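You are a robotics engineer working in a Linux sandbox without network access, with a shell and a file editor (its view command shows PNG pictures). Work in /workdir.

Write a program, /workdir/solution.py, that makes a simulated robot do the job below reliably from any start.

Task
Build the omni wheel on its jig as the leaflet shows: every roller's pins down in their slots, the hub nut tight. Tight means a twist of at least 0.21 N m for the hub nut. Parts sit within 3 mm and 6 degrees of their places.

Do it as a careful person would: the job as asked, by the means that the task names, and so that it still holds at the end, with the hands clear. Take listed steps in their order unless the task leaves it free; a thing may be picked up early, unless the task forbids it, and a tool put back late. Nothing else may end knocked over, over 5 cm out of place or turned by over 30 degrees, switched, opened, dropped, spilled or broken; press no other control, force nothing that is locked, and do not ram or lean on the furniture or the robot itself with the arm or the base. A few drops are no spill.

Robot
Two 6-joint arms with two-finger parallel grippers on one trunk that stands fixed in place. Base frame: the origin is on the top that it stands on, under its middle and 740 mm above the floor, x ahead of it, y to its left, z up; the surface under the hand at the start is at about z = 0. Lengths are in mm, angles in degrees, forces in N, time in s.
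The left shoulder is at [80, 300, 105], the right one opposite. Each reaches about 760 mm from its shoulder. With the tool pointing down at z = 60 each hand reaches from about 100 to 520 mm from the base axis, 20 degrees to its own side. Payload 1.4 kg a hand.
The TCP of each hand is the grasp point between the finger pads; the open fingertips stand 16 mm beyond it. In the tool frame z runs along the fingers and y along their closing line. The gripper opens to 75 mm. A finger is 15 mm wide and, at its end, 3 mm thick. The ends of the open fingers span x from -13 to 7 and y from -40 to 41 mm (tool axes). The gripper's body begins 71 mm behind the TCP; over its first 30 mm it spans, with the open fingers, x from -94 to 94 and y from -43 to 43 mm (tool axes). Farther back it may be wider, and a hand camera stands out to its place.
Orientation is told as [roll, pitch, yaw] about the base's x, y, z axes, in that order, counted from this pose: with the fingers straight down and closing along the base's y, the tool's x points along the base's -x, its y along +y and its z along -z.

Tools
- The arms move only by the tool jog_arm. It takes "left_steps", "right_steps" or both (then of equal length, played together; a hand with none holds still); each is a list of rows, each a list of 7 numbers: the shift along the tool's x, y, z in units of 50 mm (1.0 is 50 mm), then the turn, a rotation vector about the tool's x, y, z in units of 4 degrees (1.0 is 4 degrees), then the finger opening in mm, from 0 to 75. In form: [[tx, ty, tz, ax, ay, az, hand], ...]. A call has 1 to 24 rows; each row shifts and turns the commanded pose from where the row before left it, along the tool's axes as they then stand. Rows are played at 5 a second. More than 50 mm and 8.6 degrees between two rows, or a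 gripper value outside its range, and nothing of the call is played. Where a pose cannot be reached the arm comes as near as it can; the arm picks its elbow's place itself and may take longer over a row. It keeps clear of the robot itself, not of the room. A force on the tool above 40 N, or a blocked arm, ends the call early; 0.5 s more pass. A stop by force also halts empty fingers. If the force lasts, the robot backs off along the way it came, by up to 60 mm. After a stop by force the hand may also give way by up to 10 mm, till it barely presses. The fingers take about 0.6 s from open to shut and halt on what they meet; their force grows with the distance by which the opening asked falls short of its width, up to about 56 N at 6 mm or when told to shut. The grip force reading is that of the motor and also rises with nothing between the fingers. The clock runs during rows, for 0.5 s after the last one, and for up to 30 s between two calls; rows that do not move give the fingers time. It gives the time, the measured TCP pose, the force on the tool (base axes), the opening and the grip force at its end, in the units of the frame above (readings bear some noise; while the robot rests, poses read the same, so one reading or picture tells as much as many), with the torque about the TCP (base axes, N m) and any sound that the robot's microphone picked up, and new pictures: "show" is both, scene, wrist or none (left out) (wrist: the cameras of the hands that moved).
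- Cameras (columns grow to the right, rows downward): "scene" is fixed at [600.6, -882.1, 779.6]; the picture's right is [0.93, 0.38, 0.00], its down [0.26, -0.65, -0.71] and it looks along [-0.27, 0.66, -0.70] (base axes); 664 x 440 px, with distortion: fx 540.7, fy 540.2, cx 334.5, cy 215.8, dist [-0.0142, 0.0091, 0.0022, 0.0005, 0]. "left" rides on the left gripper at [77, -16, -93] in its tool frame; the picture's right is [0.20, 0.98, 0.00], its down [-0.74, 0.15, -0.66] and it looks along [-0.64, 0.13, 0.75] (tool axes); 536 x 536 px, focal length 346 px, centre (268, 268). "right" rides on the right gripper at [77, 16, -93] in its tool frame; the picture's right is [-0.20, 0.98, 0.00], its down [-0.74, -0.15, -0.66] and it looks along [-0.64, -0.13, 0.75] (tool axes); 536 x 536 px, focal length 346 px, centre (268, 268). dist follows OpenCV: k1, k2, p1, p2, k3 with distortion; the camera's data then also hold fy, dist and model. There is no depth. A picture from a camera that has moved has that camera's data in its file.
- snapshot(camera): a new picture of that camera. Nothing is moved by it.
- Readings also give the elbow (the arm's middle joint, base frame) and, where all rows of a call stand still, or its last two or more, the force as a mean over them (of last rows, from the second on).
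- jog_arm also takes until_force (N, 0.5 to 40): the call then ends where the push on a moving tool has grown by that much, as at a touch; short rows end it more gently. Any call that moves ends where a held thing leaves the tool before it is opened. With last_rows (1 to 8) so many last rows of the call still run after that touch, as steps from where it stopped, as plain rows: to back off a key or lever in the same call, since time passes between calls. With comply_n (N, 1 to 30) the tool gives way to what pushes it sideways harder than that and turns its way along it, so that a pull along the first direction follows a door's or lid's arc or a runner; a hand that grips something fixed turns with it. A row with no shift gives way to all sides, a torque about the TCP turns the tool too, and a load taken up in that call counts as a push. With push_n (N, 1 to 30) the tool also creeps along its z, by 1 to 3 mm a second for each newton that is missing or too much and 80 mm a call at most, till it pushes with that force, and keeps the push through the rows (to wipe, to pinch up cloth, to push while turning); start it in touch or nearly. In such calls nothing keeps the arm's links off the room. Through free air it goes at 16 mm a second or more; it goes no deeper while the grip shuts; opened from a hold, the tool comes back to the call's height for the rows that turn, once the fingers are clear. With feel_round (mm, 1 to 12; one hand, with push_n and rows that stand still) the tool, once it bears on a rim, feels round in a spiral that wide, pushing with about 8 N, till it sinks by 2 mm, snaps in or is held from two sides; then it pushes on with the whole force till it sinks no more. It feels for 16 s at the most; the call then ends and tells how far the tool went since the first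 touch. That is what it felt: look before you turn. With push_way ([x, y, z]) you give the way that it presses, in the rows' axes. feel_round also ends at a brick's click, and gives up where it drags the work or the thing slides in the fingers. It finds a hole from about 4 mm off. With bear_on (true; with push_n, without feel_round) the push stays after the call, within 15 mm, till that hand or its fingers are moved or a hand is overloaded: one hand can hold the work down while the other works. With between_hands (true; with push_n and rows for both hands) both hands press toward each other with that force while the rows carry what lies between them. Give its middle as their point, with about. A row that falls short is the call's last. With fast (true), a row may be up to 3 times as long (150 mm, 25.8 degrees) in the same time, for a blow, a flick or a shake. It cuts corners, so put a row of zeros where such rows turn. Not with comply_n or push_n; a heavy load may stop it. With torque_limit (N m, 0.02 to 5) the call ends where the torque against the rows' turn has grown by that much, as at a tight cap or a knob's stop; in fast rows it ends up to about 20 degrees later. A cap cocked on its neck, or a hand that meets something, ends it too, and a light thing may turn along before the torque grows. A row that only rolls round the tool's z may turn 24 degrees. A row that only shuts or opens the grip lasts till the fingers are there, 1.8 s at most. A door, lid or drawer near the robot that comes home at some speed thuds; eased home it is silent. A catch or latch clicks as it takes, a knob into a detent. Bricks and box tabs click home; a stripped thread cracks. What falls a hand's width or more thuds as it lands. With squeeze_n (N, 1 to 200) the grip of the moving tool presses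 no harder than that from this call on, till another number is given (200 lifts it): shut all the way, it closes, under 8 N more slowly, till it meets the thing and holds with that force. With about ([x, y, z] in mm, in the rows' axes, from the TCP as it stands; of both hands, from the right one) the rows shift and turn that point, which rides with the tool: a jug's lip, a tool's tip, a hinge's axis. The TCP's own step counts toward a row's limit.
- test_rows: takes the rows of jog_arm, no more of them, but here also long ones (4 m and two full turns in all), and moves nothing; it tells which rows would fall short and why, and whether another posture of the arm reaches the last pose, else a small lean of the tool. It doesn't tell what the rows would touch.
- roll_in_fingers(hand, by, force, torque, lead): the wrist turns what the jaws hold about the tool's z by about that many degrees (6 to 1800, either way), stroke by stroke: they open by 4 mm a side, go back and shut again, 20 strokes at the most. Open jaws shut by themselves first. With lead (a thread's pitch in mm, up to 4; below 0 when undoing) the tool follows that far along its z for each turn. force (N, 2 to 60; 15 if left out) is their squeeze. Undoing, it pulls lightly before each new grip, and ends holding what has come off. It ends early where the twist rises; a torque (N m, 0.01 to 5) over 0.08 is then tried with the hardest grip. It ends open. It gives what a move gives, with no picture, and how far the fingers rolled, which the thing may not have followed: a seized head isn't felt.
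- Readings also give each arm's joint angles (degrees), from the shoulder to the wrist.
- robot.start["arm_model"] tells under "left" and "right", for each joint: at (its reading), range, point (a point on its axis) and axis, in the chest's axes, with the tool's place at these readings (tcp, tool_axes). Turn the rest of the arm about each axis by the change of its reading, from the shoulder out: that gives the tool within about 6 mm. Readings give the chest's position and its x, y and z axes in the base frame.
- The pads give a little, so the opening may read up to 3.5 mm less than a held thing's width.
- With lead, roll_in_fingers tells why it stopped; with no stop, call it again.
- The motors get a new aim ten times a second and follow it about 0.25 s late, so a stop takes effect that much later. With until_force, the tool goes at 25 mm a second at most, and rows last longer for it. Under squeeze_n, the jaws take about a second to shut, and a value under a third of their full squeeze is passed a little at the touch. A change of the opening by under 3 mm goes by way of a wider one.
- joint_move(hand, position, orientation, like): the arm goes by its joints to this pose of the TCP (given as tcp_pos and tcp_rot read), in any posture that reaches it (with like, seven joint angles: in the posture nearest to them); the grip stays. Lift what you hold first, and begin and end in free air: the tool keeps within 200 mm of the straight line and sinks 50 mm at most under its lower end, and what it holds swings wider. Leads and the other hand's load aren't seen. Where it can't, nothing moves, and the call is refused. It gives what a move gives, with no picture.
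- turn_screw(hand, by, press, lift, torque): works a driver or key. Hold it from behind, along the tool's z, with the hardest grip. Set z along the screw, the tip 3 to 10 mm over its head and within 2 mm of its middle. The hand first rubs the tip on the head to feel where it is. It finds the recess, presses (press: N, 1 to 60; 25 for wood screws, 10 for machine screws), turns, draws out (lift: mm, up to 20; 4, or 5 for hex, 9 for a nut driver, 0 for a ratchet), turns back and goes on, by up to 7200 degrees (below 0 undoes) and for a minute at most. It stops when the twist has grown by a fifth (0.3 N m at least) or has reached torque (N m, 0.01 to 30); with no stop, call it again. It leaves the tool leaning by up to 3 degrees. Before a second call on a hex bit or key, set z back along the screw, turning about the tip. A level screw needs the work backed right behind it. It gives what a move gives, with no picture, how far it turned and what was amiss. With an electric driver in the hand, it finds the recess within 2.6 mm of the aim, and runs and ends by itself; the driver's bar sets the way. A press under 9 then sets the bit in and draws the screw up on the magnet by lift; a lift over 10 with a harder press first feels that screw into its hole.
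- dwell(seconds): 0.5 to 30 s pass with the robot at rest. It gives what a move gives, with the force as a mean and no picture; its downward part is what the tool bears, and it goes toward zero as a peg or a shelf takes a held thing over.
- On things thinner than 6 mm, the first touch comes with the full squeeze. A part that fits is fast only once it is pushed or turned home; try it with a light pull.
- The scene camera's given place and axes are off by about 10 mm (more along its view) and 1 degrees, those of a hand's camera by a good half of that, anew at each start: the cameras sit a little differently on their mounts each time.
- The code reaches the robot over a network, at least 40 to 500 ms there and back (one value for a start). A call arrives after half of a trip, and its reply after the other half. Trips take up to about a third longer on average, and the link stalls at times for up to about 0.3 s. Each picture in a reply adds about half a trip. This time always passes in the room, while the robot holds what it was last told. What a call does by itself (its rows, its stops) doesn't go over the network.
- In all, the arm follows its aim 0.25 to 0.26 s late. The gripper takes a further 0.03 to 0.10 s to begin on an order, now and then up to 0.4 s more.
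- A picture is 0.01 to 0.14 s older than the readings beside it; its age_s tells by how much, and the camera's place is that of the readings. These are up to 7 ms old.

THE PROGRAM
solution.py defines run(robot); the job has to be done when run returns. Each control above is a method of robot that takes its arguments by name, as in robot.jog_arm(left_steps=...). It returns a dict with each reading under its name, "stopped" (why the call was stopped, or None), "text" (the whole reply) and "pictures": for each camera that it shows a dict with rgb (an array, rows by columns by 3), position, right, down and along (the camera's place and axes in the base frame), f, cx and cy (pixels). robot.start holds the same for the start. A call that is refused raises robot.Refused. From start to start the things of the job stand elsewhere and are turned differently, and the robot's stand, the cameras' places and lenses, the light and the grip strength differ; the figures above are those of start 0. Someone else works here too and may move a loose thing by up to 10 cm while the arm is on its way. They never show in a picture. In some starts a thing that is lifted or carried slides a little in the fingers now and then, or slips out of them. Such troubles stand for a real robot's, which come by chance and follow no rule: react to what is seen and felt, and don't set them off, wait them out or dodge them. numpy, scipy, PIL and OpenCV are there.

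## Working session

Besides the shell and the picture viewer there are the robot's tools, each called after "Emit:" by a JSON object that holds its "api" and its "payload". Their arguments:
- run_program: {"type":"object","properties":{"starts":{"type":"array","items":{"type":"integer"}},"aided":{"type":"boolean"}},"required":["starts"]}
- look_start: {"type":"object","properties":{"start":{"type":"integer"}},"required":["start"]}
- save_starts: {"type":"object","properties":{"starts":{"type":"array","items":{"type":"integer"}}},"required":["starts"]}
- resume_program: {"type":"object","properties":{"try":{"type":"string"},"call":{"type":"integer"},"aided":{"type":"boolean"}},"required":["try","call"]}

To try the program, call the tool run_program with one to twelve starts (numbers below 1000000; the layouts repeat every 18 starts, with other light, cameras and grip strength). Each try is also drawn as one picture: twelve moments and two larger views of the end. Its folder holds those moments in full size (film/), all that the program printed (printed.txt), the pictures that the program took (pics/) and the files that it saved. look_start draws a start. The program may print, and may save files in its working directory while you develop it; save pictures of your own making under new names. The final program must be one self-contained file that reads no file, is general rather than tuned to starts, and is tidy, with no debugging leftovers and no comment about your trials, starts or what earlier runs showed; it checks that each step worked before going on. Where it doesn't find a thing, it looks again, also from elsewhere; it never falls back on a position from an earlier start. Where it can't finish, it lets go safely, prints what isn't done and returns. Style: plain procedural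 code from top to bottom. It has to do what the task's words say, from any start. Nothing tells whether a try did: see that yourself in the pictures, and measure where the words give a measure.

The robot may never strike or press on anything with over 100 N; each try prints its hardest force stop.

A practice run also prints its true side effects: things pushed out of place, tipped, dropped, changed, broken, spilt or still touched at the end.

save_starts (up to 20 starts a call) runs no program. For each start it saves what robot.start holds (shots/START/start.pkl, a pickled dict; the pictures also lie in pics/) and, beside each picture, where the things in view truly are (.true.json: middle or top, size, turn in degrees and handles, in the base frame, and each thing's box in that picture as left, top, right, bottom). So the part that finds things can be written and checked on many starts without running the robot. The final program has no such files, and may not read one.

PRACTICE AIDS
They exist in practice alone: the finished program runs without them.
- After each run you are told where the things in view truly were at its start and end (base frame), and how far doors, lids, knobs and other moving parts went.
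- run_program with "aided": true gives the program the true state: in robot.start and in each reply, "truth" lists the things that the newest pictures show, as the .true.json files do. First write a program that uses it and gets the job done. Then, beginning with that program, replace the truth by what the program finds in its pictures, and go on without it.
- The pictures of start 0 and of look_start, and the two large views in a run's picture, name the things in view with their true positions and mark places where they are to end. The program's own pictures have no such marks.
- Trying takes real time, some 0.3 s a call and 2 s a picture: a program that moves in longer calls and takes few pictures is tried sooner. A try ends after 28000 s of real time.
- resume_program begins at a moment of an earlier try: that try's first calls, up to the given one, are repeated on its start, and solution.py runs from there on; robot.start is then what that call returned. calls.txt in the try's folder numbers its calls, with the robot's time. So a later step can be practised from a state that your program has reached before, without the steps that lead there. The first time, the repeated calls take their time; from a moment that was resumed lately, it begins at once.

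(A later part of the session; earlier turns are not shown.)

View /workdir/w/a.png

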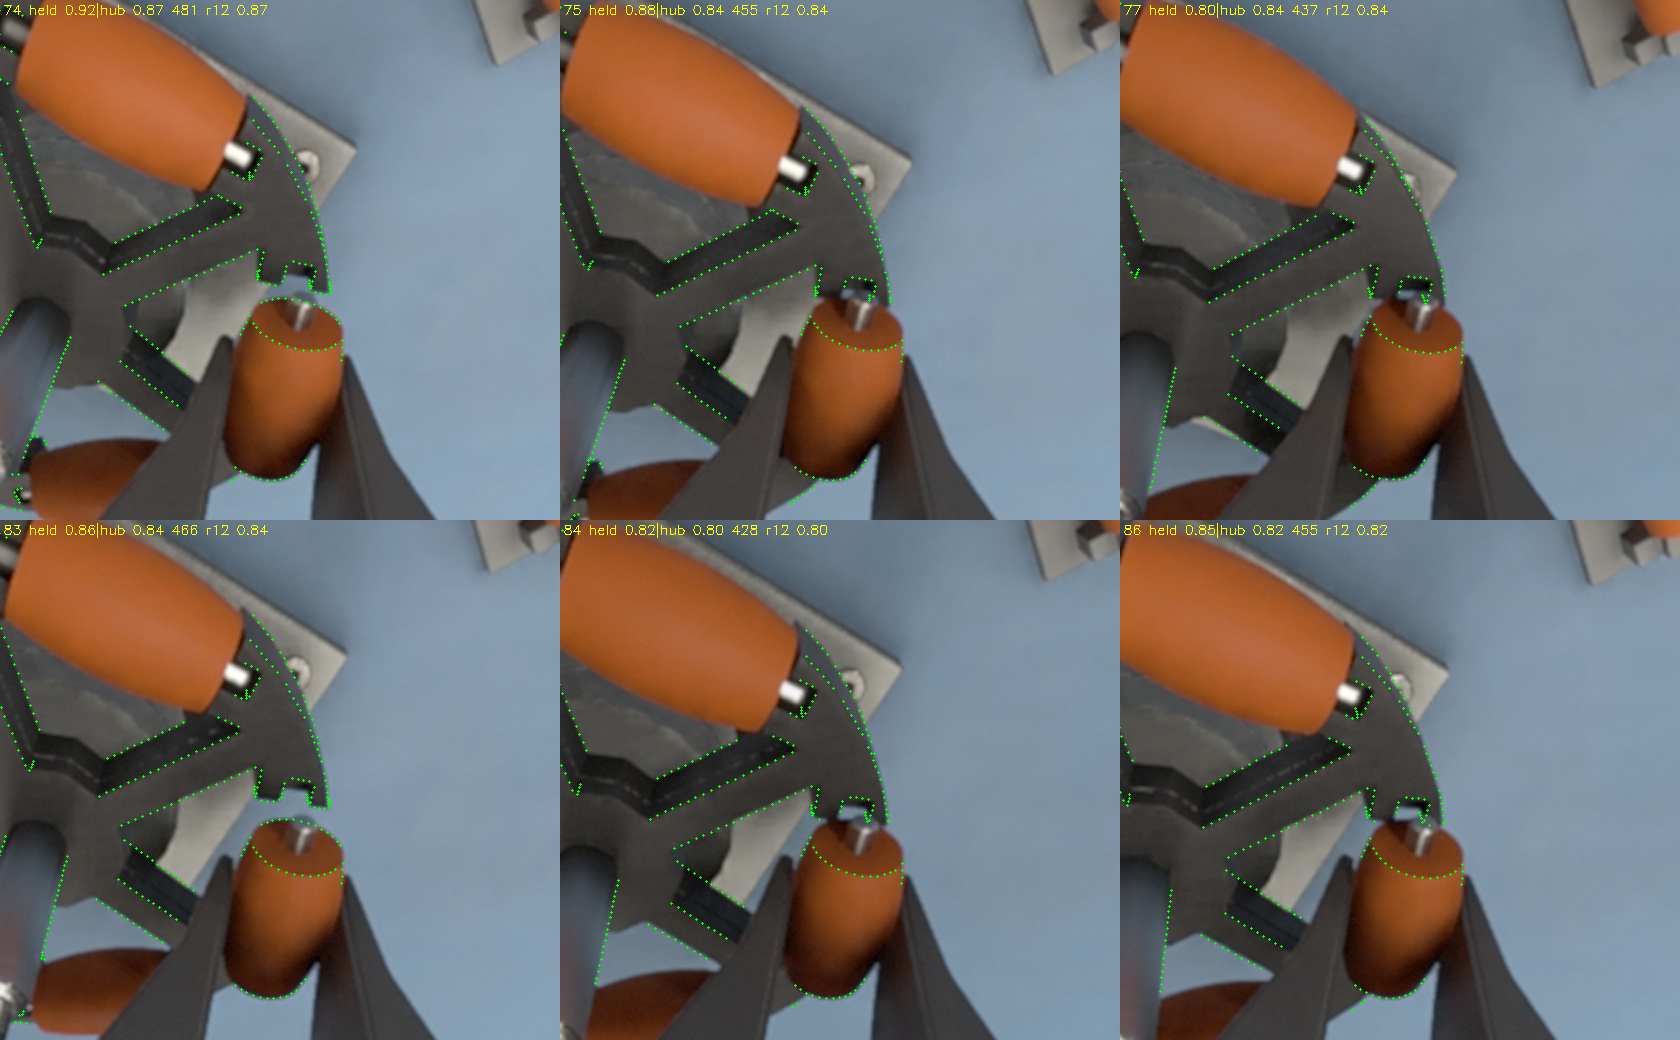

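```bash
cd /workdir && sed -n 17,115p runs/020_start56/log.txt | cut -c1-200 | grep -v "sink\|travel\|take\|park"; sed -n 298,531p runs/020_start56/log.txt | cut -c1-200 | grep -v "sink\|travel\|take\|park"
```

```text
  59.8 c29 p12 CHECKPOINT roller00 cpu 6
  74.7 c34 p14 PLAN roller 0.00 [515.3 444.3  13.4] 1
 100.8 c47 p18 held 21.00 [ 1.3  0.3  0.5 -0.0 -1.4 -0.4]
 106.4 c48 p18  line up 15.50 [0.0 0.0 0.0 0.0 0.0 0.0]
 106.4 c49 p19    miss [ 2.9  2.6 22.4  0.0 -0.6  0.8] held [-2.7  0.3  9.9] wheel [381.3 180.8  -0.6   0.0   0.2   8.9] [ 0.5 -0.2 -0.2] 21.00
 108.8 c51 p20    miss [-1.2  0.3 15.7 -0.0  0.3  0.1] held [-2.5  0.3  9.7] wheel [381.7 180.5  -0.8  -0.0   0.1   8.9] [ 1.0  0.1 -0.5] 21.00
 111.9 c53 p21    miss [ 0.7  0.2 15.3 -0.0 -0.1 -0.0] held [-2.6  0.3  9.8] wheel [381.2 180.6  -0.8  -0.0   0.2   8.9] [ 0.0  0.0 -0.5] 21.00
 115.2 c55 p22    miss [ 0.6  0.4 15.4 -0.0 -0.1 -0.1] held [-2.6  0.3  9.8] wheel [381.4 180.7  -0.8  -0.0   0.2   8.9] [ 0.3  0.1 -1.0] 21.00
 118.4 c57 p23    miss [ 0.4  0.1 15.5 -0.0 -0.1 -0.0] held [-2.5  0.2  9.8] wheel [381.6 181.0  -0.8  -0.0   0.1   9.0] [0.3 0.2 0.8] 21.00
 121.5 c59 p24    miss [ 0.5 -0.2  9.2  0.0  0.5 -1.8] held [-2.7  0.1  9.7] wheel [381.3 180.4  -1.2  -0.3   0.3  10.3] [ 0.0 -0.3  1.0] 21.00
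 124.7 c61 p25    miss [ 0.9  0.4  8.4  0.0  2.1 -0.4] held [-2.7  0.1  9.7] wheel [382.0 177.8   0.1  -3.8   0.2  10.7] [ 1.0 -0.3  2.2] 21.00
 127.9 c63 p26    miss [ 1.3  0.4  7.8  0.0  2.9 -0.2] held [-2.8  0.1  9.8] wheel [382.3 177.7   0.1  -4.1  -0.2  10.6] [0.7 0.4 2.6] 21.00
 131.2 c65 p27    miss [ 1.9  0.5  0.7  0.0  2.6 -1.4] held [-2.7  0.1  9.5] wheel [381.4 179.8  -1.3  -0.3   0.3  11.5] [ 1.6 -1.1  2.5] 21.00
 135.3 c68 p28 SEATED [-1.6 -0.5 -1.9  0.0  1.9  0.2] 0.90
 135.3 c68 p28 CHECKPOINT roller01 cpu 11
 135.3 c68 p28 PLAN roller 0.00 [133.2 101.1  17.6] 3
 155.8 c79 p31 held 20.90 [ 1.6  0.2  0.4 -0.0 -1.9 -0.2]
 161.3 c80 p31  line up 15.50 [0.0 0.0 0.0 0.0 0.0 0.0]
 161.3 c81 p32    miss [-2.5  1.5 22.5 -0.0 -0.6 -0.4] held [-3.1  0.4 10.0] wheel [382.6 178.9  -0.6  -0.4  -0.0  11.8] [1.0 0.7 0.6] 20.90
 163.4 c83 p33    miss [-1.0 -0.7 16.9 -0.0 -0.1 -0.3] held [-3.1  0.4 10.0] wheel [382.6 179.6  -0.9  -0.2   0.0  11.9] [-0.6 -0.2 -0.4] 20.90
 166.6 c85 p34    miss [ 0.7 -0.2 16.6  0.0 -0.7  0.0] held [-3.1  0.4 10.0] wheel [382.8 179.1  -0.6  -0.3   0.0  11.9] [ 0.4 -0.3  0.3] 20.90
 169.9 c87 p35    miss [-0.2  0.2 16.8  0.0 -0.5  0.1] held [-3.1  0.4 10.1] wheel [382.5 179.5  -0.7  -0.2   0.0  11.9] [-1.1  0.3 -0.8] 20.90
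 173.0 c89 p36    miss [-1.2  0.2 10.8 -0.0  0.9  0.5] held [-2.1  0.2  9.0] wheel [382.5 179.6  -0.7   0.4   0.4  11.4] [-0.1 -0.3  1.0] 20.90
 176.2 c91 p37    miss [-1.1  0.4 10.7 -0.0  1.3  1.1] held [-2.1  0.2  8.9] wheel [382.2 180.2  -0.1   1.8   1.0  10.1] [0.7 0.1 0.6] 20.90
 176.2 c91 p37  line up 15.50 [0.7 0.0 0.0 0.0 0.0 0.0]
 176.2 c92 p38    miss [-1.0  0.4  9.9 -0.0  0.7  1.1] held [-2.8  0.3  9.6] wheel [382.2 180.2  -0.2   1.8   0.9  10.1] [0.7 0.1 0.6] 20.90
 178.8 c94 p39    miss [ 1.4 -1.3 13.7  0.0 -0.1  0.2] held [-3.1  0.4 10.1] wheel [382.7 178.9  -0.8  -0.2   0.0  10.0] [-0.9  0.7 -0.2] 20.90
 182.0 c96 p40    miss [ 0.5 -0.7 13.1 -0.0  0.2  0.0] held [-3.1  0.4 10.0] wheel [382.3 178.7  -0.7  -0.3   0.1  10.1] [-0.9  0.2 -0.5] 20.90
 185.1 c98 p41    miss [-0.2 -0.1 14.9 -0.0  0.1  0.0] held [-3.1  0.4 10.0] wheel [382.8 178.2  -0.6  -0.2  -0.0  10.0] [ 0.0 -0.9  0.2] 20.90
 188.3 c100 p42    miss [-1.1  0.4 10.4 -0.0  1.2  0.7] held [-2.2  0.2  9.0] wheel [382.4 178.3  -0.9  -0.0   0.2   9.2] [-0.3  0.6  1.8] 20.90
 191.6 c102 p43    miss [-0.0  0.3 10.1 -0.0  1.8  1.0] held [-2.0  0.3  8.7] wheel [380.9 181.0   0.7   4.3   2.1   9.0] [-0.2  0.2  1.6] 20.90
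 194.8 c104 p44    miss [ 0.2  0.1  1.9 -0.0  1.7  0.9] held [-1.9  0.3  8.4] wheel [380.3 181.0   1.0   4.1   2.1   8.2] [-1.7  1.0  0.4] 20.90
 198.9 c107 p45 SEATED [ 0.8  0.5 -0.4  0.0 -2.7  0.0] 0.82
 198.9 c107 p45 CHECKPOINT roller02 cpu 15
 198.9 c107 p45 PLAN roller 0.00 [177.5 111.4  16.9] 2
 213.9 c115 p48 held 20.80 [ 1.0  0.3  0.8 -0.0 -1.9 -0.1]
 217.7 c116 p48  line up 15.50 [0.0 0.0 0.0 0.0 0.0 0.0]
 217.7 c117 p49    miss [-0.3 -4.2 19.2  0.0  0.3 -0.1] held [-2.0  0.4  9.1] wheel [382.3 181.2   0.0   0.1   0.0   8.7] [-0.5  0.7 -0.5] 20.80
 220.8 c119 p50    miss [-0.5 -0.4 15.9 -0.0  0.7  0.5] held [-1.6  0.5  8.5] wheel [382.5 180.6   0.2  -0.1   0.0   8.7] [0.6 0.4 0.1] 20.80
 223.9 c121 p51    miss [ 0.1 -0.4 15.6  0.0  0.7 -0.1] held [-1.8  0.5  8.8] wheel [382.2 180.3  -0.2   0.0   0.0   8.6] [-0.5  0.8 -0.8] 20.80
 227.1 c123 p52    miss [-0.2  0.0 10.7 -0.0  2.0  1.3] held [-1.0  0.4  7.7] wheel [382.9 180.8   0.2   1.1  -1.2   7.6] [-0.1 -0.6  0.9] 20.80
 230.3 c125 p53    miss [ 1.3 -0.5  8.5 -0.0  1.9  0.5] held [-0.9  0.4  7.7] wheel [382.0 180.0  -0.4   0.0   0.0   7.3] [ 0.1 -0.5 -0.4] 20.80
 233.4 c127 p54    miss [ 0.7  0.0  2.5  0.0  2.2 -0.1] held [-1.0  0.2  7.5] wheel [383.5 181.3   0.8   1.7  -1.9   6.9] [ 0.4 -0.1  0.8] 20.80
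 236.5 c129 p55    miss [ 0.7  0.0  2.5 -0.0  2.2  0.0] held [-1.0  0.3  7.6] wheel [383.0 181.6   0.5   1.9  -1.8   7.0] [-0.5  0.8  1.0] 20.80
 240.7 c132 p56 SEATED [ 1.0  0.5  0.2  0.0 -2.5  0.1] 0.90
 240.7 c132 p56 CHECKPOINT roller03 cpu 18
 240.7 c132 p56 PLAN roller 0.00 [85.8 86.0 14.2] 0
 255.8 c141 p59 held 20.70 [ 0.3  0.2 -1.5  0.0 -1.6  0.2]
 260.7 c142 p59  line up 15.50 [0.0 0.0 0.0 0.0 0.0 0.0]
 260.7 c143 p60    miss [ 2.5 -4.0 20.5 -0.0 -0.3 -0.4] held [-1.5  0.2 11.7] wheel [384.1 182.3   0.1  -0.1  -0.4   7.1] [-1.4 -0.3 -1.3] 20.70
 262.9 c145 p61    miss [ 0.8 -0.9 16.6 -0.0 -0.3 -0.1] held [-1.5  0.2 11.6] wheel [384.1 182.3  -0.5   0.0  -0.2   7.1] [ 0.5  0.2 -0.3] 20.70
 266.0 c147 p62    miss [-0.0 -0.3 16.9 -0.0  0.1  0.1] held [-1.4  0.2 11.6] wheel [383.6 182.0  -0.5   0.1  -0.2   7.0] [ 0.0 -0.2 -0.3] 20.70
 269.1 c149 p63    miss [ 0.6  0.1  9.3  0.0  0.2 -1.4] held [-1.5  0.1 11.5] wheel [383.8 181.0  -0.4   0.0   0.1   8.0] [-0.5 -0.8  1.1] 20.70
 272.4 c151 p64    miss [ 1.1  0.3  8.7  0.0  1.3 -0.6] held [-1.5  0.2 11.6] wheel [381.1 180.3   1.0  -0.5   4.4   8.6] [-1.1  0.0  1.4] 20.70
 275.6 c153 p65    miss [ 2.4  2.3  4.6  0.0  1.4 -0.7] held [-1.5  0.1 11.5] wheel [381.1 180.8   1.0  -0.3   3.8   9.3] [-1.3  0.1  1.4] 20.70
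 278.9 c155 p66    miss [ 1.5  0.4  0.6  0.0  1.4 -0.8] held [-1.5  0.1 11.3] wheel [382.5 181.7  -0.1   0.1   1.6   9.8] [-0.2  1.0  0.2] 20.70
 283.2 c158 p67 SEATED [-1.3 -0.0 -1.1  0.0  3.3 -0.8] 0.95
 283.2 c158 p67 CHECKPOINT roller04 cpu 21
 674.3 c396 p172 CHECKPOINT roller10 cpu 43
 674.3 c396 p172 PLAN roller 0.00 [267.0 138.4  14.5] 3
 689.6 c404 p175 held 20.90 [ 1.2  0.2  0.9  0.0 -1.5  0.1]
 694.0 c405 p175  line up 15.50 [0.0 0.0 0.0 0.0 0.0 0.0]
 694.0 c406 p176    miss [ 0.4 -1.0 18.0  0.0  0.2 -1.0] held [-2.3  0.3  9.3] wheel [382.9 180.3   0.8  -0.4  -0.1   8.5] [-0.1 -1.0 -0.8] 20.90
 697.2 c408 p177    miss [ 0.6 -0.4 15.4 -0.0  0.7  0.0] held [-2.3  0.2  9.3] wheel [382.2 179.8   0.7  -0.3  -0.0   8.4] [-0.1  0.2 -0.9] 20.90
 700.3 c410 p178    miss [ 0.8 -0.2 15.3 -0.0  0.6  0.1] held [-2.3  0.3  9.3] wheel [381.9 179.8   0.7  -0.3   0.0   8.4] [-0.5 -0.4 -0.1] 20.90
 703.5 c412 p179    miss [-0.1 -0.3 15.6 -0.0  0.8  0.1] held [-2.2  0.3  9.2] wheel [382.4 179.7   0.7  -0.3  -0.1   8.3] [ 1.2 -1.0  0.5] 20.90
 706.7 c414 p180    miss [-0.9  0.3  9.8 -0.0  2.3  0.2] held [-1.8  0.2  8.7] wheel [381.1 179.5   0.5  -0.3   0.1   8.0] [-1.2  1.0 -0.1] 20.90
 709.9 c416 p181    miss [-1.1  0.4  9.7 -0.0  5.9  0.5] held [-0.9  0.2  7.7] wheel [383.4 181.3   1.7   2.2  -2.9   7.9] [-0.4  0.2  2.4] 20.90
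 713.2 c418 p182    miss [-1.9 -1.1  7.8  0.0  6.6 -0.5] held [-1.2  0.2  8.0] wheel [383.4 181.3   1.7   2.2  -2.9   7.9] [-0.9  0.2  2.2] 20.90
 716.6 c420 p183    miss [-1.8 -0.9  7.5 -0.0  6.9  0.0] held [-1.2  0.2  8.1] wheel [383.4 181.3   1.7   2.2  -2.9   7.9] [0.6 0.0 3.4] 20.90
 716.6 c420 p183  line up 15.50 [0.7 0.0 0.0 0.0 0.0 0.0]
 716.6 c421 p184    miss [-0.4  0.4  7.6 -0.0  7.3  0.0] held [-2.0  0.4  8.9] wheel [383.8 182.4   2.2   3.6  -4.3   7.7] [0.6 0.0 3.4] 20.90
 719.8 c423 p185    miss [-3.4 -2.6 12.2  0.0 -3.1  0.3] held [-2.3  0.3  9.3] wheel [381.9 177.7   0.8  -0.4  -0.3   7.5] [0.7 0.6 1.2] 20.90
 721.9 c425 p186    miss [-0.2 -1.8 16.7 -0.0 -0.6 -0.2] held [-2.4  0.3  9.4] wheel [381.6 179.3   0.4  -0.4  -0.1   7.6] [ 0.2  0.1 -0.3] 20.90
 725.1 c427 p187    miss [ 0.5 -0.4 16.5 -0.0 -0.9 -0.1] held [-2.4  0.3  9.4] wheel [382.1 179.3   0.7  -0.4  -0.2   7.6] [0.0 0.4 0.6] 20.90
 728.3 c429 p188    miss [ 0.3 -0.0 16.5 -0.0 -0.8 -0.1] held [-2.4  0.3  9.4] wheel [381.7 179.1   0.7  -0.4  -0.1   7.7] [-0.5 -0.6  0.0] 20.90
 731.5 c431 p189    miss [-0.3  0.3  9.4 -0.0  1.7  0.1] held [-1.8  0.2  8.8] wheel [382.5 180.5   1.2   0.7  -1.3   7.5] [0.6 0.9 1.4] 20.90
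 734.8 c433 p190    miss [-1.0 -1.7  7.1 -0.0  2.9  0.3] held [-1.3  0.2  8.1] wheel [382.5 180.5   1.2   0.7  -1.3   7.5] [ 0.0 -0.2  2.4] 20.90
 738.3 c435 p191    miss [ 0.6 -1.9  5.0 -0.0  1.2  0.5] held [-1.6  0.2  8.5] wheel [381.8 180.5   0.4   0.5   0.1   6.7] [-0.3  0.5  2.1] 20.90
 741.5 c437 p192    miss [ 0.3  0.1  1.4 -0.0  2.2  0.5] held [-1.0 -0.0  7.7] wheel [380.9 179.4   0.1  -0.2   0.1   6.0] [-0.9  0.5  1.6] 20.90
 746.1 c440 p193 SEATED [ 1.0  0.7 -0.9 -0.0 -0.7  0.6] 0.99
 746.1 c440 p193 CHECKPOINT roller11 cpu 48
 746.1 c440 p193 PLAN roller 0.00 [472.8 423.2  12.9] 1
 763.6 c450 p196 held 20.70 [-0.2  0.3  1.8  0.0  0.9 -0.7]
 768.8 c451 p196  line up 15.50 [0.0 0.0 0.0 0.0 0.0 0.0]
 768.8 c452 p197    miss [ 0.9  1.2 22.2 -0.0 -0.1 -0.1] held [-0.8  0.2  8.1] wheel [381.7 179.3  -0.1  -0.0  -0.1   5.8] [-0.5  0.7  0.3] 20.70
 771.1 c454 p198    miss [-0.5  0.1 15.2  0.0  0.1 -0.2] held [-0.8  0.2  8.1] wheel [382.1 180.6   0.0  -0.0  -0.2   6.0] [ 0.8 -0.3  0.3] 20.70
 774.3 c456 p199    miss [-0.1 -0.1 15.2  0.0  0.0 -0.2] held [-0.8  0.3  8.1] wheel [382.0 180.3  -0.2  -0.0  -0.2   6.0] [ 0.0 -0.2 -0.3] 20.70
 777.6 c458 p200    miss [-0.0  0.1  9.8  0.0  1.1 -0.7] held [-0.6  0.3  7.8] wheel [382.2 180.2  -0.6  -0.0  -0.2   6.5] [-1.0  0.5  1.1] 20.70
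 780.8 c460 p201    miss [-5.4  3.1  5.4  0.0  3.3 -0.4] held [-0.2  0.2  7.4] wheel [382.2 180.2  -0.6  -0.0  -0.2   6.5] [-1.6  0.9  2.7] 20.70
 784.2 c462 p202    miss [ 0.8 -0.8  7.9  0.2  8.3 -2.5] held [-0.0  0.2  7.2] wheel [386.2 177.7   2.5  -3.8  -6.5   9.1] [-0.2  1.2  2.7] 20.70
 787.8 c464 p203    miss [ 1.3  1.2  2.5  0.1  5.3 -2.6] held [-0.4  0.2  7.6] wheel [382.0 179.9  -0.7  -0.8  -1.2  11.3] [ 0.2 -0.7  2.3] 20.70
 792.1 c467 p204 SEATED [-2.1 -0.2 -1.7  0.0  0.6 -0.7] 0.89
 792.1 c467 p204 CHECKPOINT roller12 cpu 50
 792.1 c467 p204 PLAN roller 0.00 [429.8 403.6  12.5] 1
 806.2 c475 p207 held 21.10 [ 0.1  0.3 -0.7 -0.0  0.3  0.1]
 810.5 c476 p207  line up 15.50 [0.0 0.0 0.0 0.0 0.0 0.0]
 810.5 c477 p208    miss [-1.7 -1.1 18.5 -0.0  0.3  0.0] held [-1.1  0.3 10.7] wheel [383.3 180.4   1.5  -0.3  -0.2  11.3] [1.2 0.4 0.1] 21.10
 813.7 c479 p209    miss [-0.4  0.2 14.3 -0.0  0.6  0.1] held [-1.0  0.3 10.5] wheel [383.3 181.2   1.4  -0.3  -0.2  11.3] [-1.0 -0.5 -0.7] 21.10
 816.8 c481 p210    miss [-0.3  0.4  9.9 -0.0  1.5  0.3] held [-0.6  0.2 10.0] wheel [382.5 181.0   0.7  -0.3  -0.1  11.1] [-1.1  0.4  0.4] 21.10
 820.0 c483 p211    miss [-3.3 -3.1  5.4 -0.0  3.0  0.3] held [-0.6  0.3 10.1] wheel [382.5 181.0   0.7  -0.3  -0.1  11.1] [-1.1  0.3  2.0] 21.10
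 823.4 c485 p212    miss [-3.5 -3.1  4.7 -0.0  3.2  0.3] held [-0.6  0.3 10.0] wheel [382.5 181.0   0.7  -0.3  -0.1  11.1] [-1.0 -0.5  1.6] 21.10
 826.8 c487 p213    miss [ 1.4 -1.3  3.6 -0.2  3.8  4.6] held [-0.5  0.3 10.0] wheel [383.6 180.0   0.7  -0.8  -1.0   6.5] [-0.6  0.7  1.2] 21.10
 831.4 c490 p214 SEATED [  1.5  -1.0   0.0  -0.0 -10.7   2.6] 0.69
 834.8 c492 p215 SEATED [-0.1  1.5 -8.6 -0.0 -0.2 -0.3] 0.00
 834.8 c492 p215 SEATED [-0.1  0.4 -1.2  0.0 -1.4  0.8] 0.84
 834.8 c492 p215 SEATED [-0.4 -1.5  5.1 -0.0  1.5  4.3] 0.65
 834.8 c492 p215 SEATED [-0.6 -1.3 -1.5 -0.0 -0.1 -0.6] 0.78
 834.8 c492 p215 SEATED [-0.2 -0.4  1.5  0.0 -5.7  0.1] 0.00
 834.8 c492 p215 STRAYS roller [array([-51.3,  -0.5,  78.3,  -0.6,   0.9,  96.6])]
 834.8 c492 p215 CHECKPOINT roller12 cpu 53
 834.8 c492 p215 PLAN roller 0.04 [333.2 175.0  78.3] 0
 847.3 c500 p218 held 20.70 [-0.0  0.3  3.2 -0.0  6.0  0.9]
 851.1 c501 p218  line up 15.50 [0.0 0.0 0.0 0.0 0.0 0.0]
 851.1 c502 p219    miss [ 0.6 -1.1 21.7  0.0  0.3 -0.6] held [-0.8  0.1  6.8] wheel [382.9 183.0   0.2  -0.1  -0.1   7.0] [-1.5  0.4 -1.1] 20.70
 853.3 c504 p220    miss [ 0.3  0.3 14.9 -0.0 -0.3 -0.1] held [-1.6  0.3  7.5] wheel [383.4 182.6   0.0  -0.1  -0.2   7.1] [1.0 0.6 0.2] 20.70
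 856.5 c506 p221    miss [-1.5  0.1 11.1  0.0  1.2 -0.0] held [-0.2  0.1  6.1] wheel [383.1 182.2  -0.0  -0.1  -0.1   7.1] [0.2 0.7 0.2] 20.70
 859.6 c508 p222    miss [-1.5  0.1 11.2 -0.0  1.3  0.1] held [-0.1  0.1  5.9] wheel [382.7 181.5  -0.5  -0.1  -0.1   7.0] [-0.5  0.2  0.7] 20.70
 859.6 c508 p222  line up 15.50 [0.7 0.0 0.0 0.0 0.0 0.0]
 859.6 c509 p223    miss [-0.6  0.2  9.8 -0.0  0.5  0.1] held [-1.5  0.3  7.4] wheel [382.7 181.5  -0.5  -0.1  -0.1   7.0] [-0.5  0.2  0.7] 20.70
 862.3 c511 p224    miss [ 0.6  0.1 14.4 -0.0  0.1  0.1] held [-1.5  0.3  7.5] wheel [383.3 182.3   0.3  -0.1  -0.2   7.1] [-0.5  0.1  0.0] 20.70
 865.5 c513 p225    miss [ 0.1 -0.3 14.4 -0.0  0.3  0.2] held [-1.6  0.3  7.6] wheel [382.7 181.8  -0.0  -0.1  -0.2   7.0] [-0.5 -0.9 -1.0] 20.70
 868.7 c515 p226    miss [-2.0 -0.5 11.2 -0.0  1.5  0.0] held [-0.2  0.1  6.1] wheel [382.6 182.2  -0.5  -0.1  -0.0   7.1] [ 0.0 -0.8  0.1] 20.70
 871.9 c517 p227    miss [-1.9 -0.2 11.1 -0.0  1.6  0.2] held [-0.1  0.1  6.0] wheel [383.2 182.1  -0.5  -0.2  -0.1   7.1] [-1.3 -0.1  0.9] 20.70
 871.9 c517 p227  line up 15.50 [-0.7  0.0  0.0  0.0  0.0  0.0]
 871.9 c518 p228    miss [ 1.1 -0.2  9.7 -0.0  0.8  0.0] held [-1.5  0.3  7.4] wheel [383.2 182.1  -0.5  -0.2  -0.1   7.1] [-1.3 -0.1  0.9] 20.70
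 874.5 c520 p229    miss [ 1.0 -0.4 16.5  0.0 -0.1  0.1] held [-1.5  0.3  7.5] wheel [382.6 182.6  -0.2  -0.1  -0.1   7.2] [-0.4  0.0  0.0] 20.70
 878.0 c522 p230    miss [ 0.2  0.3 16.6 -0.0  0.1  0.0] held [-1.4  0.3  7.4] wheel [382.8 182.3  -0.2  -0.1  -0.1   7.2] [-0.4  0.0 -0.1] 20.70
 881.2 c524 p231    miss [-1.1 -0.1 11.0  0.0  1.7 -0.6] held [-0.1  0.1  6.0] wheel [382.6 182.5  -0.2  -0.1  -0.1   7.8] [ 0.1 -0.4  0.1] 20.70
 884.4 c526 p232    miss [-0.9  0.1 11.0  0.0  1.9 -0.1] held [-0.1  0.1  6.0] wheel [382.9 182.2  -0.6  -0.1  -0.1   7.8] [-0.9  0.4  0.3] 20.70
 884.4 c526 p232  line up 15.50 [0.0 0.4 0.0 0.0 0.0 0.0]
 884.4 c527 p233    miss [-0.0 -0.3  9.6  0.0  1.1 -0.1] held [-1.5  0.3  7.5] wheel [382.9 182.2  -0.6  -0.2  -0.1   7.8] [-0.9  0.4  0.3] 20.70
 887.1 c529 p234    miss [ 1.0 -0.5 15.3  0.0  0.1 -0.1] held [-1.6  0.3  7.5] wheel [382.9 183.2   0.0  -0.1  -0.1   8.0] [ 1.7 -0.7  0.6] 20.70
 890.3 c531 p235    miss [ 0.3 -0.4 15.5  0.0  0.3 -0.0] held [-1.5  0.3  7.5] wheel [382.9 183.1  -0.0  -0.1  -0.1   8.0] [ 0.6 -0.7 -1.0] 20.70
 893.5 c533 p236    miss [ 0.2 -0.2 15.4 -0.0  0.3  0.1] held [-1.5  0.3  7.5] wheel [382.8 183.3  -0.0  -0.0  -0.1   8.0] [-0.2 -0.1 -1.3] 20.70
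 896.7 c535 p237    miss [-1.6 -0.3 10.8  0.0  2.1 -0.1] held [-0.2  0.1  6.1] wheel [382.3 182.7  -0.4  -0.3   0.1   8.0] [-1.4 -0.9  0.5] 20.70
 900.0 c537 p238    miss [-1.6 -0.4 11.0  0.0  2.1 -0.0] held [-0.0  0.1  5.9] wheel [382.6 183.0  -0.7  -0.1  -0.1   8.1] [ 0.1 -0.2  1.6] 20.70
 900.0 c537 p238  line up 15.50 [ 0.0 -0.4  0.0  0.0  0.0  0.0]
 900.0 c538 p239    miss [-0.1  0.5  9.6 -0.0  1.3  0.0] held [-1.4  0.3  7.4] wheel [382.6 182.9  -0.7  -0.1  -0.1   8.1] [ 0.1 -0.2  1.6] 20.70
 902.6 c540 p240    miss [-0.1 -0.6 14.3 -0.0  0.2  0.0] held [-1.7  0.4  7.6] wheel [382.7 182.8  -0.2  -0.1  -0.1   8.2] [-0.6 -0.7 -1.0] 20.70
 905.8 c542 p241    miss [-0.0 -0.3 14.3  0.0  0.1 -0.0] held [-1.7  0.4  7.7] wheel [382.5 182.8   0.2  -0.1  -0.1   8.2] [ 0.7  0.1 -0.4] 20.70
 909.0 c544 p242    miss [-1.7  0.1 11.0 -0.0  1.5  0.0] held [-0.2  0.1  6.1] wheel [382.7 182.7  -0.3  -0.0  -0.1   8.2] [0.4 1.3 1.1] 20.70
 912.2 c546 p243    miss [-1.7  0.3 11.2 -0.0  1.6  0.0] held [-0.1  0.1  5.9] wheel [382.4 182.2  -0.6  -0.1  -0.0   8.3] [-1.5  0.2  0.0] 20.70
 912.2 c546 p243  line up 15.50 [1.3 0.0 0.0 0.0 0.0 0.0]
 912.2 c547 p244    miss [-1.6 -0.1  9.9  0.0  0.9 -0.0] held [-1.4  0.2  7.3] wheel [382.4 182.2  -0.6  -0.1  -0.0   8.3] [-1.5  0.2  0.0] 20.70
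 914.8 c549 p245    miss [-0.6 -1.1 13.3  0.0  0.2 -0.0] held [-1.6  0.3  7.6] wheel [382.8 182.9   0.1  -0.1  -0.1   8.3] [ 0.1 -0.5  0.3] 20.70
 918.0 c551 p246    miss [-0.3 -0.2 17.4 -0.0 -0.2 -0.1] held [-1.5  0.3  7.4] wheel [383.0 183.0  -0.1  -0.1  -0.1   8.4] [-1.6  0.1 -0.6] 20.70
 921.2 c553 p247    miss [-1.7  0.0 10.8  0.0  1.4 -0.3] held [-0.1  0.1  5.9] wheel [383.0 182.9  -0.2  -0.1  -0.1   8.5] [0.0 0.1 0.3] 20.70
 924.4 c555 p248    miss [-0.6 -0.1  7.3  0.0  1.6 -0.3] held [0.0 0.0 5.8] wheel [382.4 182.4  -0.2  -0.1  -0.0   8.6] [-1.3  0.4 -1.1] 20.70
 927.8 c557 p249    miss [ 0.1 -0.3  2.3  0.0  2.4 -0.3] held [ 0.6 -0.1  5.1] wheel [382.7 182.2  -0.2  -0.1  -0.1   8.8] [-0.4 -0.5  0.8] 20.70
 931.3 c559 p250    miss [-0.1 -0.3  2.4  0.0  2.6 -0.2] held [ 0.7 -0.2  5.0] wheel [382.9 182.0  -0.2  -0.1  -0.1   8.9] [0.1 0.4 0.8] 20.70
 935.8 c562 p251 SEATED [-1.5  0.4 -0.3  0.0  0.3 -0.8] 0.94
 935.8 c562 p251 CHECKPOINT roller13 cpu 59
 935.8 c562 p251 PLAN roller 1.35 [556.9 462.9  14.0] 0
 955.5 c573 p254 held 20.80 [-0.7  0.3 -2.0 -0.0 -1.3 -0.6]
 963.8 c575 p254  line up 15.50 [0.0 0.0 0.0 0.0 0.0 0.0]
 963.8 c576 p255    miss [-2.9 -0.4 19.4 -0.0  0.2  0.3] held [-0.1  0.3 11.7] wheel [382.7 181.8   1.2  -0.2  -0.1   8.9] [-0.6  0.5 -1.4] 20.80
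 967.0 c578 p256    miss [-0.3 -0.1 13.9  0.0  0.0 -0.0] held [-0.0  0.3 11.5] wheel [383.0 181.7   1.6  -0.2  -0.1   8.9] [-0.6  0.2 -0.5] 20.80
 970.2 c580 p257    miss [ 0.3  0.2  9.2 -0.0  0.8  0.3] held [-0.3  0.4 11.8] wheel [383.4 181.8   1.0  -0.5  -0.7   8.7] [-0.4 -0.5  1.3] 20.80
 973.4 c582 p258    miss [ 0.6  0.2  7.3 -0.0  4.3  0.3] held [-0.1  0.3 11.5] wheel [385.1 181.2   2.4  -2.4  -3.8   8.3] [-1.2  0.6  1.7] 20.80
 977.0 c584 p259    miss [ 0.4 -0.4  6.9 -0.0  4.8  0.1] held [-0.1  0.3 11.5] wheel [385.1 181.2   2.4  -2.4  -3.8   8.3] [-1.1 -1.7  4.2] 20.80
 980.4 c586 p260    miss [-0.1 -1.0  6.2 -0.0  5.4  0.2] held [-0.2  0.3 11.6] wheel [385.1 181.2   2.4  -2.4  -3.8   8.3] [ 0.4 -1.3  4.5] 20.80
 980.4 c586 p260  line up 15.50 [0.7 0.0 0.0 0.0 0.0 0.0]
 980.4 c587 p261    miss [-0.8 -1.0  6.2 -0.0  5.4  0.1] held [-0.1  0.3 11.6] wheel [385.1 181.2   2.4  -2.4  -3.8   8.3] [ 0.4 -1.3  4.5] 20.80
 983.8 c589 p262    miss [-2.6 -2.3 13.5  0.0 -2.2  0.1] held [-0.0  0.3 11.5] wheel [382.3 182.3   0.7  -0.2  -0.0   7.9] [-0.1  0.0 -1.2] 20.80
 987.0 c591 p263    miss [ 0.2 -0.6 14.9 -0.0 -3.4 -0.1] held [-0.3  0.3 11.8] wheel [382.7 182.2   1.1  -0.3  -0.0   7.9] [ 0.3  0.4 -0.7] 20.80
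 989.5 c593 p264    miss [-2.0  1.6 15.1  0.0 -0.2  0.3] held [-0.2  0.3 11.7] wheel [381.9 180.8   0.9  -0.2  -0.0   7.6] [-0.4  0.1 -0.7] 20.80
 992.6 c595 p265    miss [ 0.4  0.8 14.6 -0.0 -1.1 -0.2] held [-0.3  0.3 11.8] wheel [382.1 181.4   0.8  -0.1  -0.1   7.8] [-0.5 -0.5 -0.3] 20.80
 996.0 c597 p266    miss [-0.2 -0.6 14.8  0.0 -0.9  0.1] held [-0.2  0.3 11.8] wheel [382.0 181.7   0.8  -0.1   0.0   7.8] [-0.9  0.9 -0.8] 20.80
 999.2 c599 p267    miss [ 0.0  0.2 14.8 -0.0 -0.9 -0.0] held [-0.2  0.3 11.8] wheel [381.8 181.6   0.7  -0.2   0.0   7.7] [ 0.0  0.0 -0.4] 20.80
1002.6 c601 p268    miss [ 0.3  0.2  8.4 -0.0  1.4  0.5] held [-0.4  0.4 11.9] wheel [383.7 181.0   1.9  -1.4  -2.0   7.6] [0.8 0.1 1.3] 20.80
1006.0 c603 p269    miss [-0.4 -1.8  5.4 -0.0  2.2  0.2] held [-0.4  0.3 11.9] wheel [383.7 181.0   1.9  -1.4  -2.0   7.6] [-0.7 -0.9  2.5] 20.80
1009.5 c605 p270    miss [-0.5 -2.0  5.5 -0.0  2.7  0.4] held [-0.3  0.3 11.8] wheel [383.7 181.0   1.9  -1.4  -2.0   7.6] [-1.8  0.3  2.9] 20.80
1012.9 c607 p271    miss [-0.4 -2.5  5.3 -0.0  3.3  0.3] held [-0.2  0.3 11.7] wheel [383.7 181.0   1.9  -1.4  -2.0   7.6] [-1.4 -0.1  2.4] 20.80
1012.9 c607 p271  line up 15.50 [-0.7  0.0  0.0  0.0  0.0  0.0]
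1012.9 c608 p272    miss [ 0.2 -2.5  5.4 -0.0  3.4  0.3] held [-0.1  0.3 11.6] wheel [383.7 181.0   1.9  -1.4  -2.0   7.6] [-1.4 -0.1  2.4] 20.80
1016.0 c610 p273    miss [ 1.3 -1.1 14.8  0.0 -1.1  1.0] held [-0.1  0.3 11.7] wheel [382.4 182.6   0.8  -0.2   0.0   6.7] [-1.1 -1.0 -1.0] 20.80
1019.5 c612 p274    miss [-0.1 -0.6 15.1  0.0 -0.9  0.2] held [-0.1  0.3 11.6] wheel [382.5 182.6   0.8  -0.1  -0.0   6.7] [ 0.8 -0.3 -0.8] 20.80
1022.8 c614 p275    miss [-0.1 -0.4 15.3  0.0 -0.9  0.0] held [-0.1  0.3 11.6] wheel [381.8 182.4   0.6  -0.1   0.0   6.6] [-1.3  0.1 -0.7] 20.80
1026.0 c616 p276    miss [ 0.1  0.2  9.3 -0.0  1.1  0.5] held [-0.2  0.3 11.7] wheel [383.3 181.6   1.5  -1.1  -1.7   6.4] [ 0.4 -0.4  1.0] 20.80
1029.2 c618 p277    miss [-1.5 -1.5  7.3 -0.0  1.8  0.1] held [-0.2  0.3 11.7] wheel [383.3 181.6   1.5  -1.1  -1.7   6.4] [-0.4 -0.1  3.3] 20.80
1032.7 c620 p278    miss [-0.3 -0.0  8.3  0.0  3.8 -0.1] held [-0.2  0.3 11.7] wheel [384.8 180.1   2.3  -2.7  -4.3   6.6] [-1.0  0.1  3.0] 20.80
1036.0 c622 p279    miss [-0.3  0.2  7.5 -0.0  4.3  0.3] held [-0.4  0.4 11.9] wheel [384.8 180.1   2.3  -2.7  -4.3   6.6] [-0.2 -0.5  3.9] 20.80
1036.0 c622 p279  line up 15.50 [0.0 0.4 0.0 0.0 0.0 0.0]
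1036.0 c623 p280    miss [-0.4 -0.2  7.7 -0.0  4.4  0.3] held [-0.3  0.4 11.8] wheel [384.8 180.1   2.3  -2.7  -4.3   6.6] [-0.2 -0.5  3.9] 20.80
1039.3 c625 p281    miss [-0.6 -1.6 13.5 -0.0 -2.7 -0.6] held [-0.3  0.3 11.9] wheel [381.8 182.5   0.7  -0.3   0.1   7.1] [ 0.8 -1.7 -0.3] 20.80
1041.7 c627 p282    miss [-1.4  0.6 15.2  0.0 -0.3  0.5] held [-0.2  0.3 11.8] wheel [381.0 181.8   1.0   0.0   0.2   6.8] [0.0 0.4 0.7] 20.80
1044.9 c629 p283    miss [-0.1 -0.6 15.1  0.0 -0.8  0.1] held [-0.4  0.3 11.9] wheel [381.4 182.2   0.7  -0.1   0.2   7.0] [-1.3  0.2 -1.0] 20.80
1048.0 c631 p284    miss [-0.3  0.3 15.1 -0.0 -0.8 -0.1] held [-0.4  0.3 11.9] wheel [381.0 182.0   0.7  -0.0   0.2   6.9] [ 0.4 -0.6  0.2] 20.80
1051.2 c633 p285    miss [-0.0 -0.3  9.2  0.0 -0.3  0.2] held [-0.5  0.4 12.1] wheel [381.2 181.7   0.9  -0.1   0.1   6.8] [-1.0  0.2 -0.1] 20.80
1054.4 c635 p286    miss [-1.8 -2.8  5.5 -0.0  0.8  0.3] held [-0.5  0.4 12.0] wheel [381.2 181.7   0.9  -0.1   0.1   6.8] [-1.9  0.4  2.7] 20.80
1057.8 c637 p287    miss [ 0.0 -0.3  8.1  0.0  4.6 -0.4] held [-0.2  0.4 11.7] wheel [384.8 180.2   2.6  -3.1  -4.9   7.2] [-1.2 -0.6  2.2] 20.80
1061.1 c639 p288    miss [ 0.5 -1.2  6.8 -0.0  5.0  0.0] held [-0.6  0.4 12.1] wheel [384.8 180.2   2.6  -3.1  -4.9   7.2] [-0.4 -0.9  2.9] 20.80
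1061.1 c639 p288  line up 15.50 [ 0.0 -0.4  0.0  0.0  0.0  0.0]
1061.1 c640 p289    miss [ 0.3 -0.8  7.1  0.0  5.1 -0.1] held [-0.4  0.3 11.9] wheel [384.8 180.2   2.6  -3.1  -4.9   7.2] [-0.4 -0.9  2.9] 20.80
1064.3 c642 p290    miss [-0.1 -1.4 12.8 -0.0 -3.7 -0.7] held [-0.5  0.3 12.0] wheel [381.6 182.6   1.2  -0.2   0.1   7.7] [ 0.6 -0.2  1.6] 20.80
1066.5 c644 p291    miss [-1.1 -0.0 15.2 -0.0  0.1  0.2] held [-0.4  0.3 11.9] wheel [381.1 182.3   0.8  -0.2   0.2   7.6] [-0.5 -0.4 -1.3] 20.80
1069.6 c646 p292    miss [-0.2 -0.8 15.1  0.0 -0.2  0.2] held [-0.4  0.3 12.0] wheel [380.8 182.3   1.0  -0.1   0.2   7.5] [ 0.9 -0.3 -0.6] 20.80
1072.7 c648 p293    miss [ 0.2 -0.2 14.9  0.0 -0.3  0.1] held [-0.4  0.3 12.0] wheel [380.8 181.9   0.8  -0.1   0.2   7.6] [-0.2 -0.2 -0.1] 20.80
1075.9 c650 p294    miss [ 0.1 -0.1  8.9 -0.0  1.1  0.4] held [-0.6  0.4 12.1] wheel [382.0 181.9   1.3  -0.8  -0.9   7.5] [ 0.4 -0.5  2.1] 20.80
1079.1 c652 p295    miss [-1.6 -3.9  5.0 -0.0  2.3  0.1] held [-0.6  0.4 12.1] wheel [382.0 181.9   1.3  -0.8  -0.9   7.5] [-0.1 -0.2  3.0] 20.80
1082.5 c654 p296    miss [-1.4 -4.3  4.6 -0.0  2.6  0.4] held [-0.6  0.4 12.2] wheel [382.0 181.9   1.3  -0.8  -0.9   7.5] [-0.2 -0.6  2.1] 20.80
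1085.8 c656 p297    miss [-1.6 -4.6  4.4 -0.0  2.9  0.4] held [-0.5  0.4 12.0] wheel [382.0 181.9   1.3  -0.8  -0.9   7.5] [-0.8  0.6  1.1] 20.80
1085.8 c656 p297  line up 15.50 [1.3 0.0 0.0 0.0 0.0 0.0]
1085.8 c657 p298    miss [-2.9 -4.6  4.4 -0.0  2.9  0.4] held [-0.4  0.4 11.9] wheel [382.0 181.9   1.3  -0.8  -0.9   7.5] [-0.8  0.6  1.1] 20.80
1088.9 c659 p299    miss [-0.4 -1.0 15.1 -0.0 -0.5 -0.5] held [-0.5  0.3 12.0] wheel [381.1 183.0   0.8  -0.2   0.2   8.0] [-0.6 -0.1 -0.3] 20.80
1092.0 c661 p300    miss [ 0.0 -0.8 15.0 -0.0 -0.5 -0.0] held [-0.5  0.4 12.0] wheel [381.3 182.5   1.1  -0.2   0.1   7.9] [ 0.2 -0.2 -0.4] 20.80
1095.2 c663 p301    miss [-0.1 -0.3 14.9 -0.0 -0.4 -0.0] held [-0.5  0.3 12.0] wheel [381.0 182.2   0.7  -0.2   0.2   7.8] [ 0.5 -0.2 -0.3] 20.80
1098.3 c665 p302    miss [-0.0 -0.3  8.1 -0.0  1.6  0.6] held [-0.5  0.5 12.1] wheel [381.9 181.9   1.4  -1.0  -1.3   7.7] [-0.1 -1.0  1.7] 20.80
1101.5 c667 p303    miss [ 2.5 -3.2  3.7 -0.0  0.7  2.5] held [-0.9  0.4 12.5] wheel [381.0 182.3   0.4  -0.1   0.3   5.3] [-0.7 -1.0 -0.3] 20.80
1104.7 c669 p304    miss [ 1.9 -1.3  2.1 -0.0  0.1  0.8] held [-0.8  0.4 12.4] wheel [381.9 182.6   0.6   0.2  -0.4   4.5] [0.7 0.2 1.6] 20.80
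1106.6 c671 p305 SEATED [ 1.4 -0.3 -0.7 -0.0 -0.6  0.3] 0.88
1106.6 c671 p305 CHECKPOINT roller14 cpu 72
```

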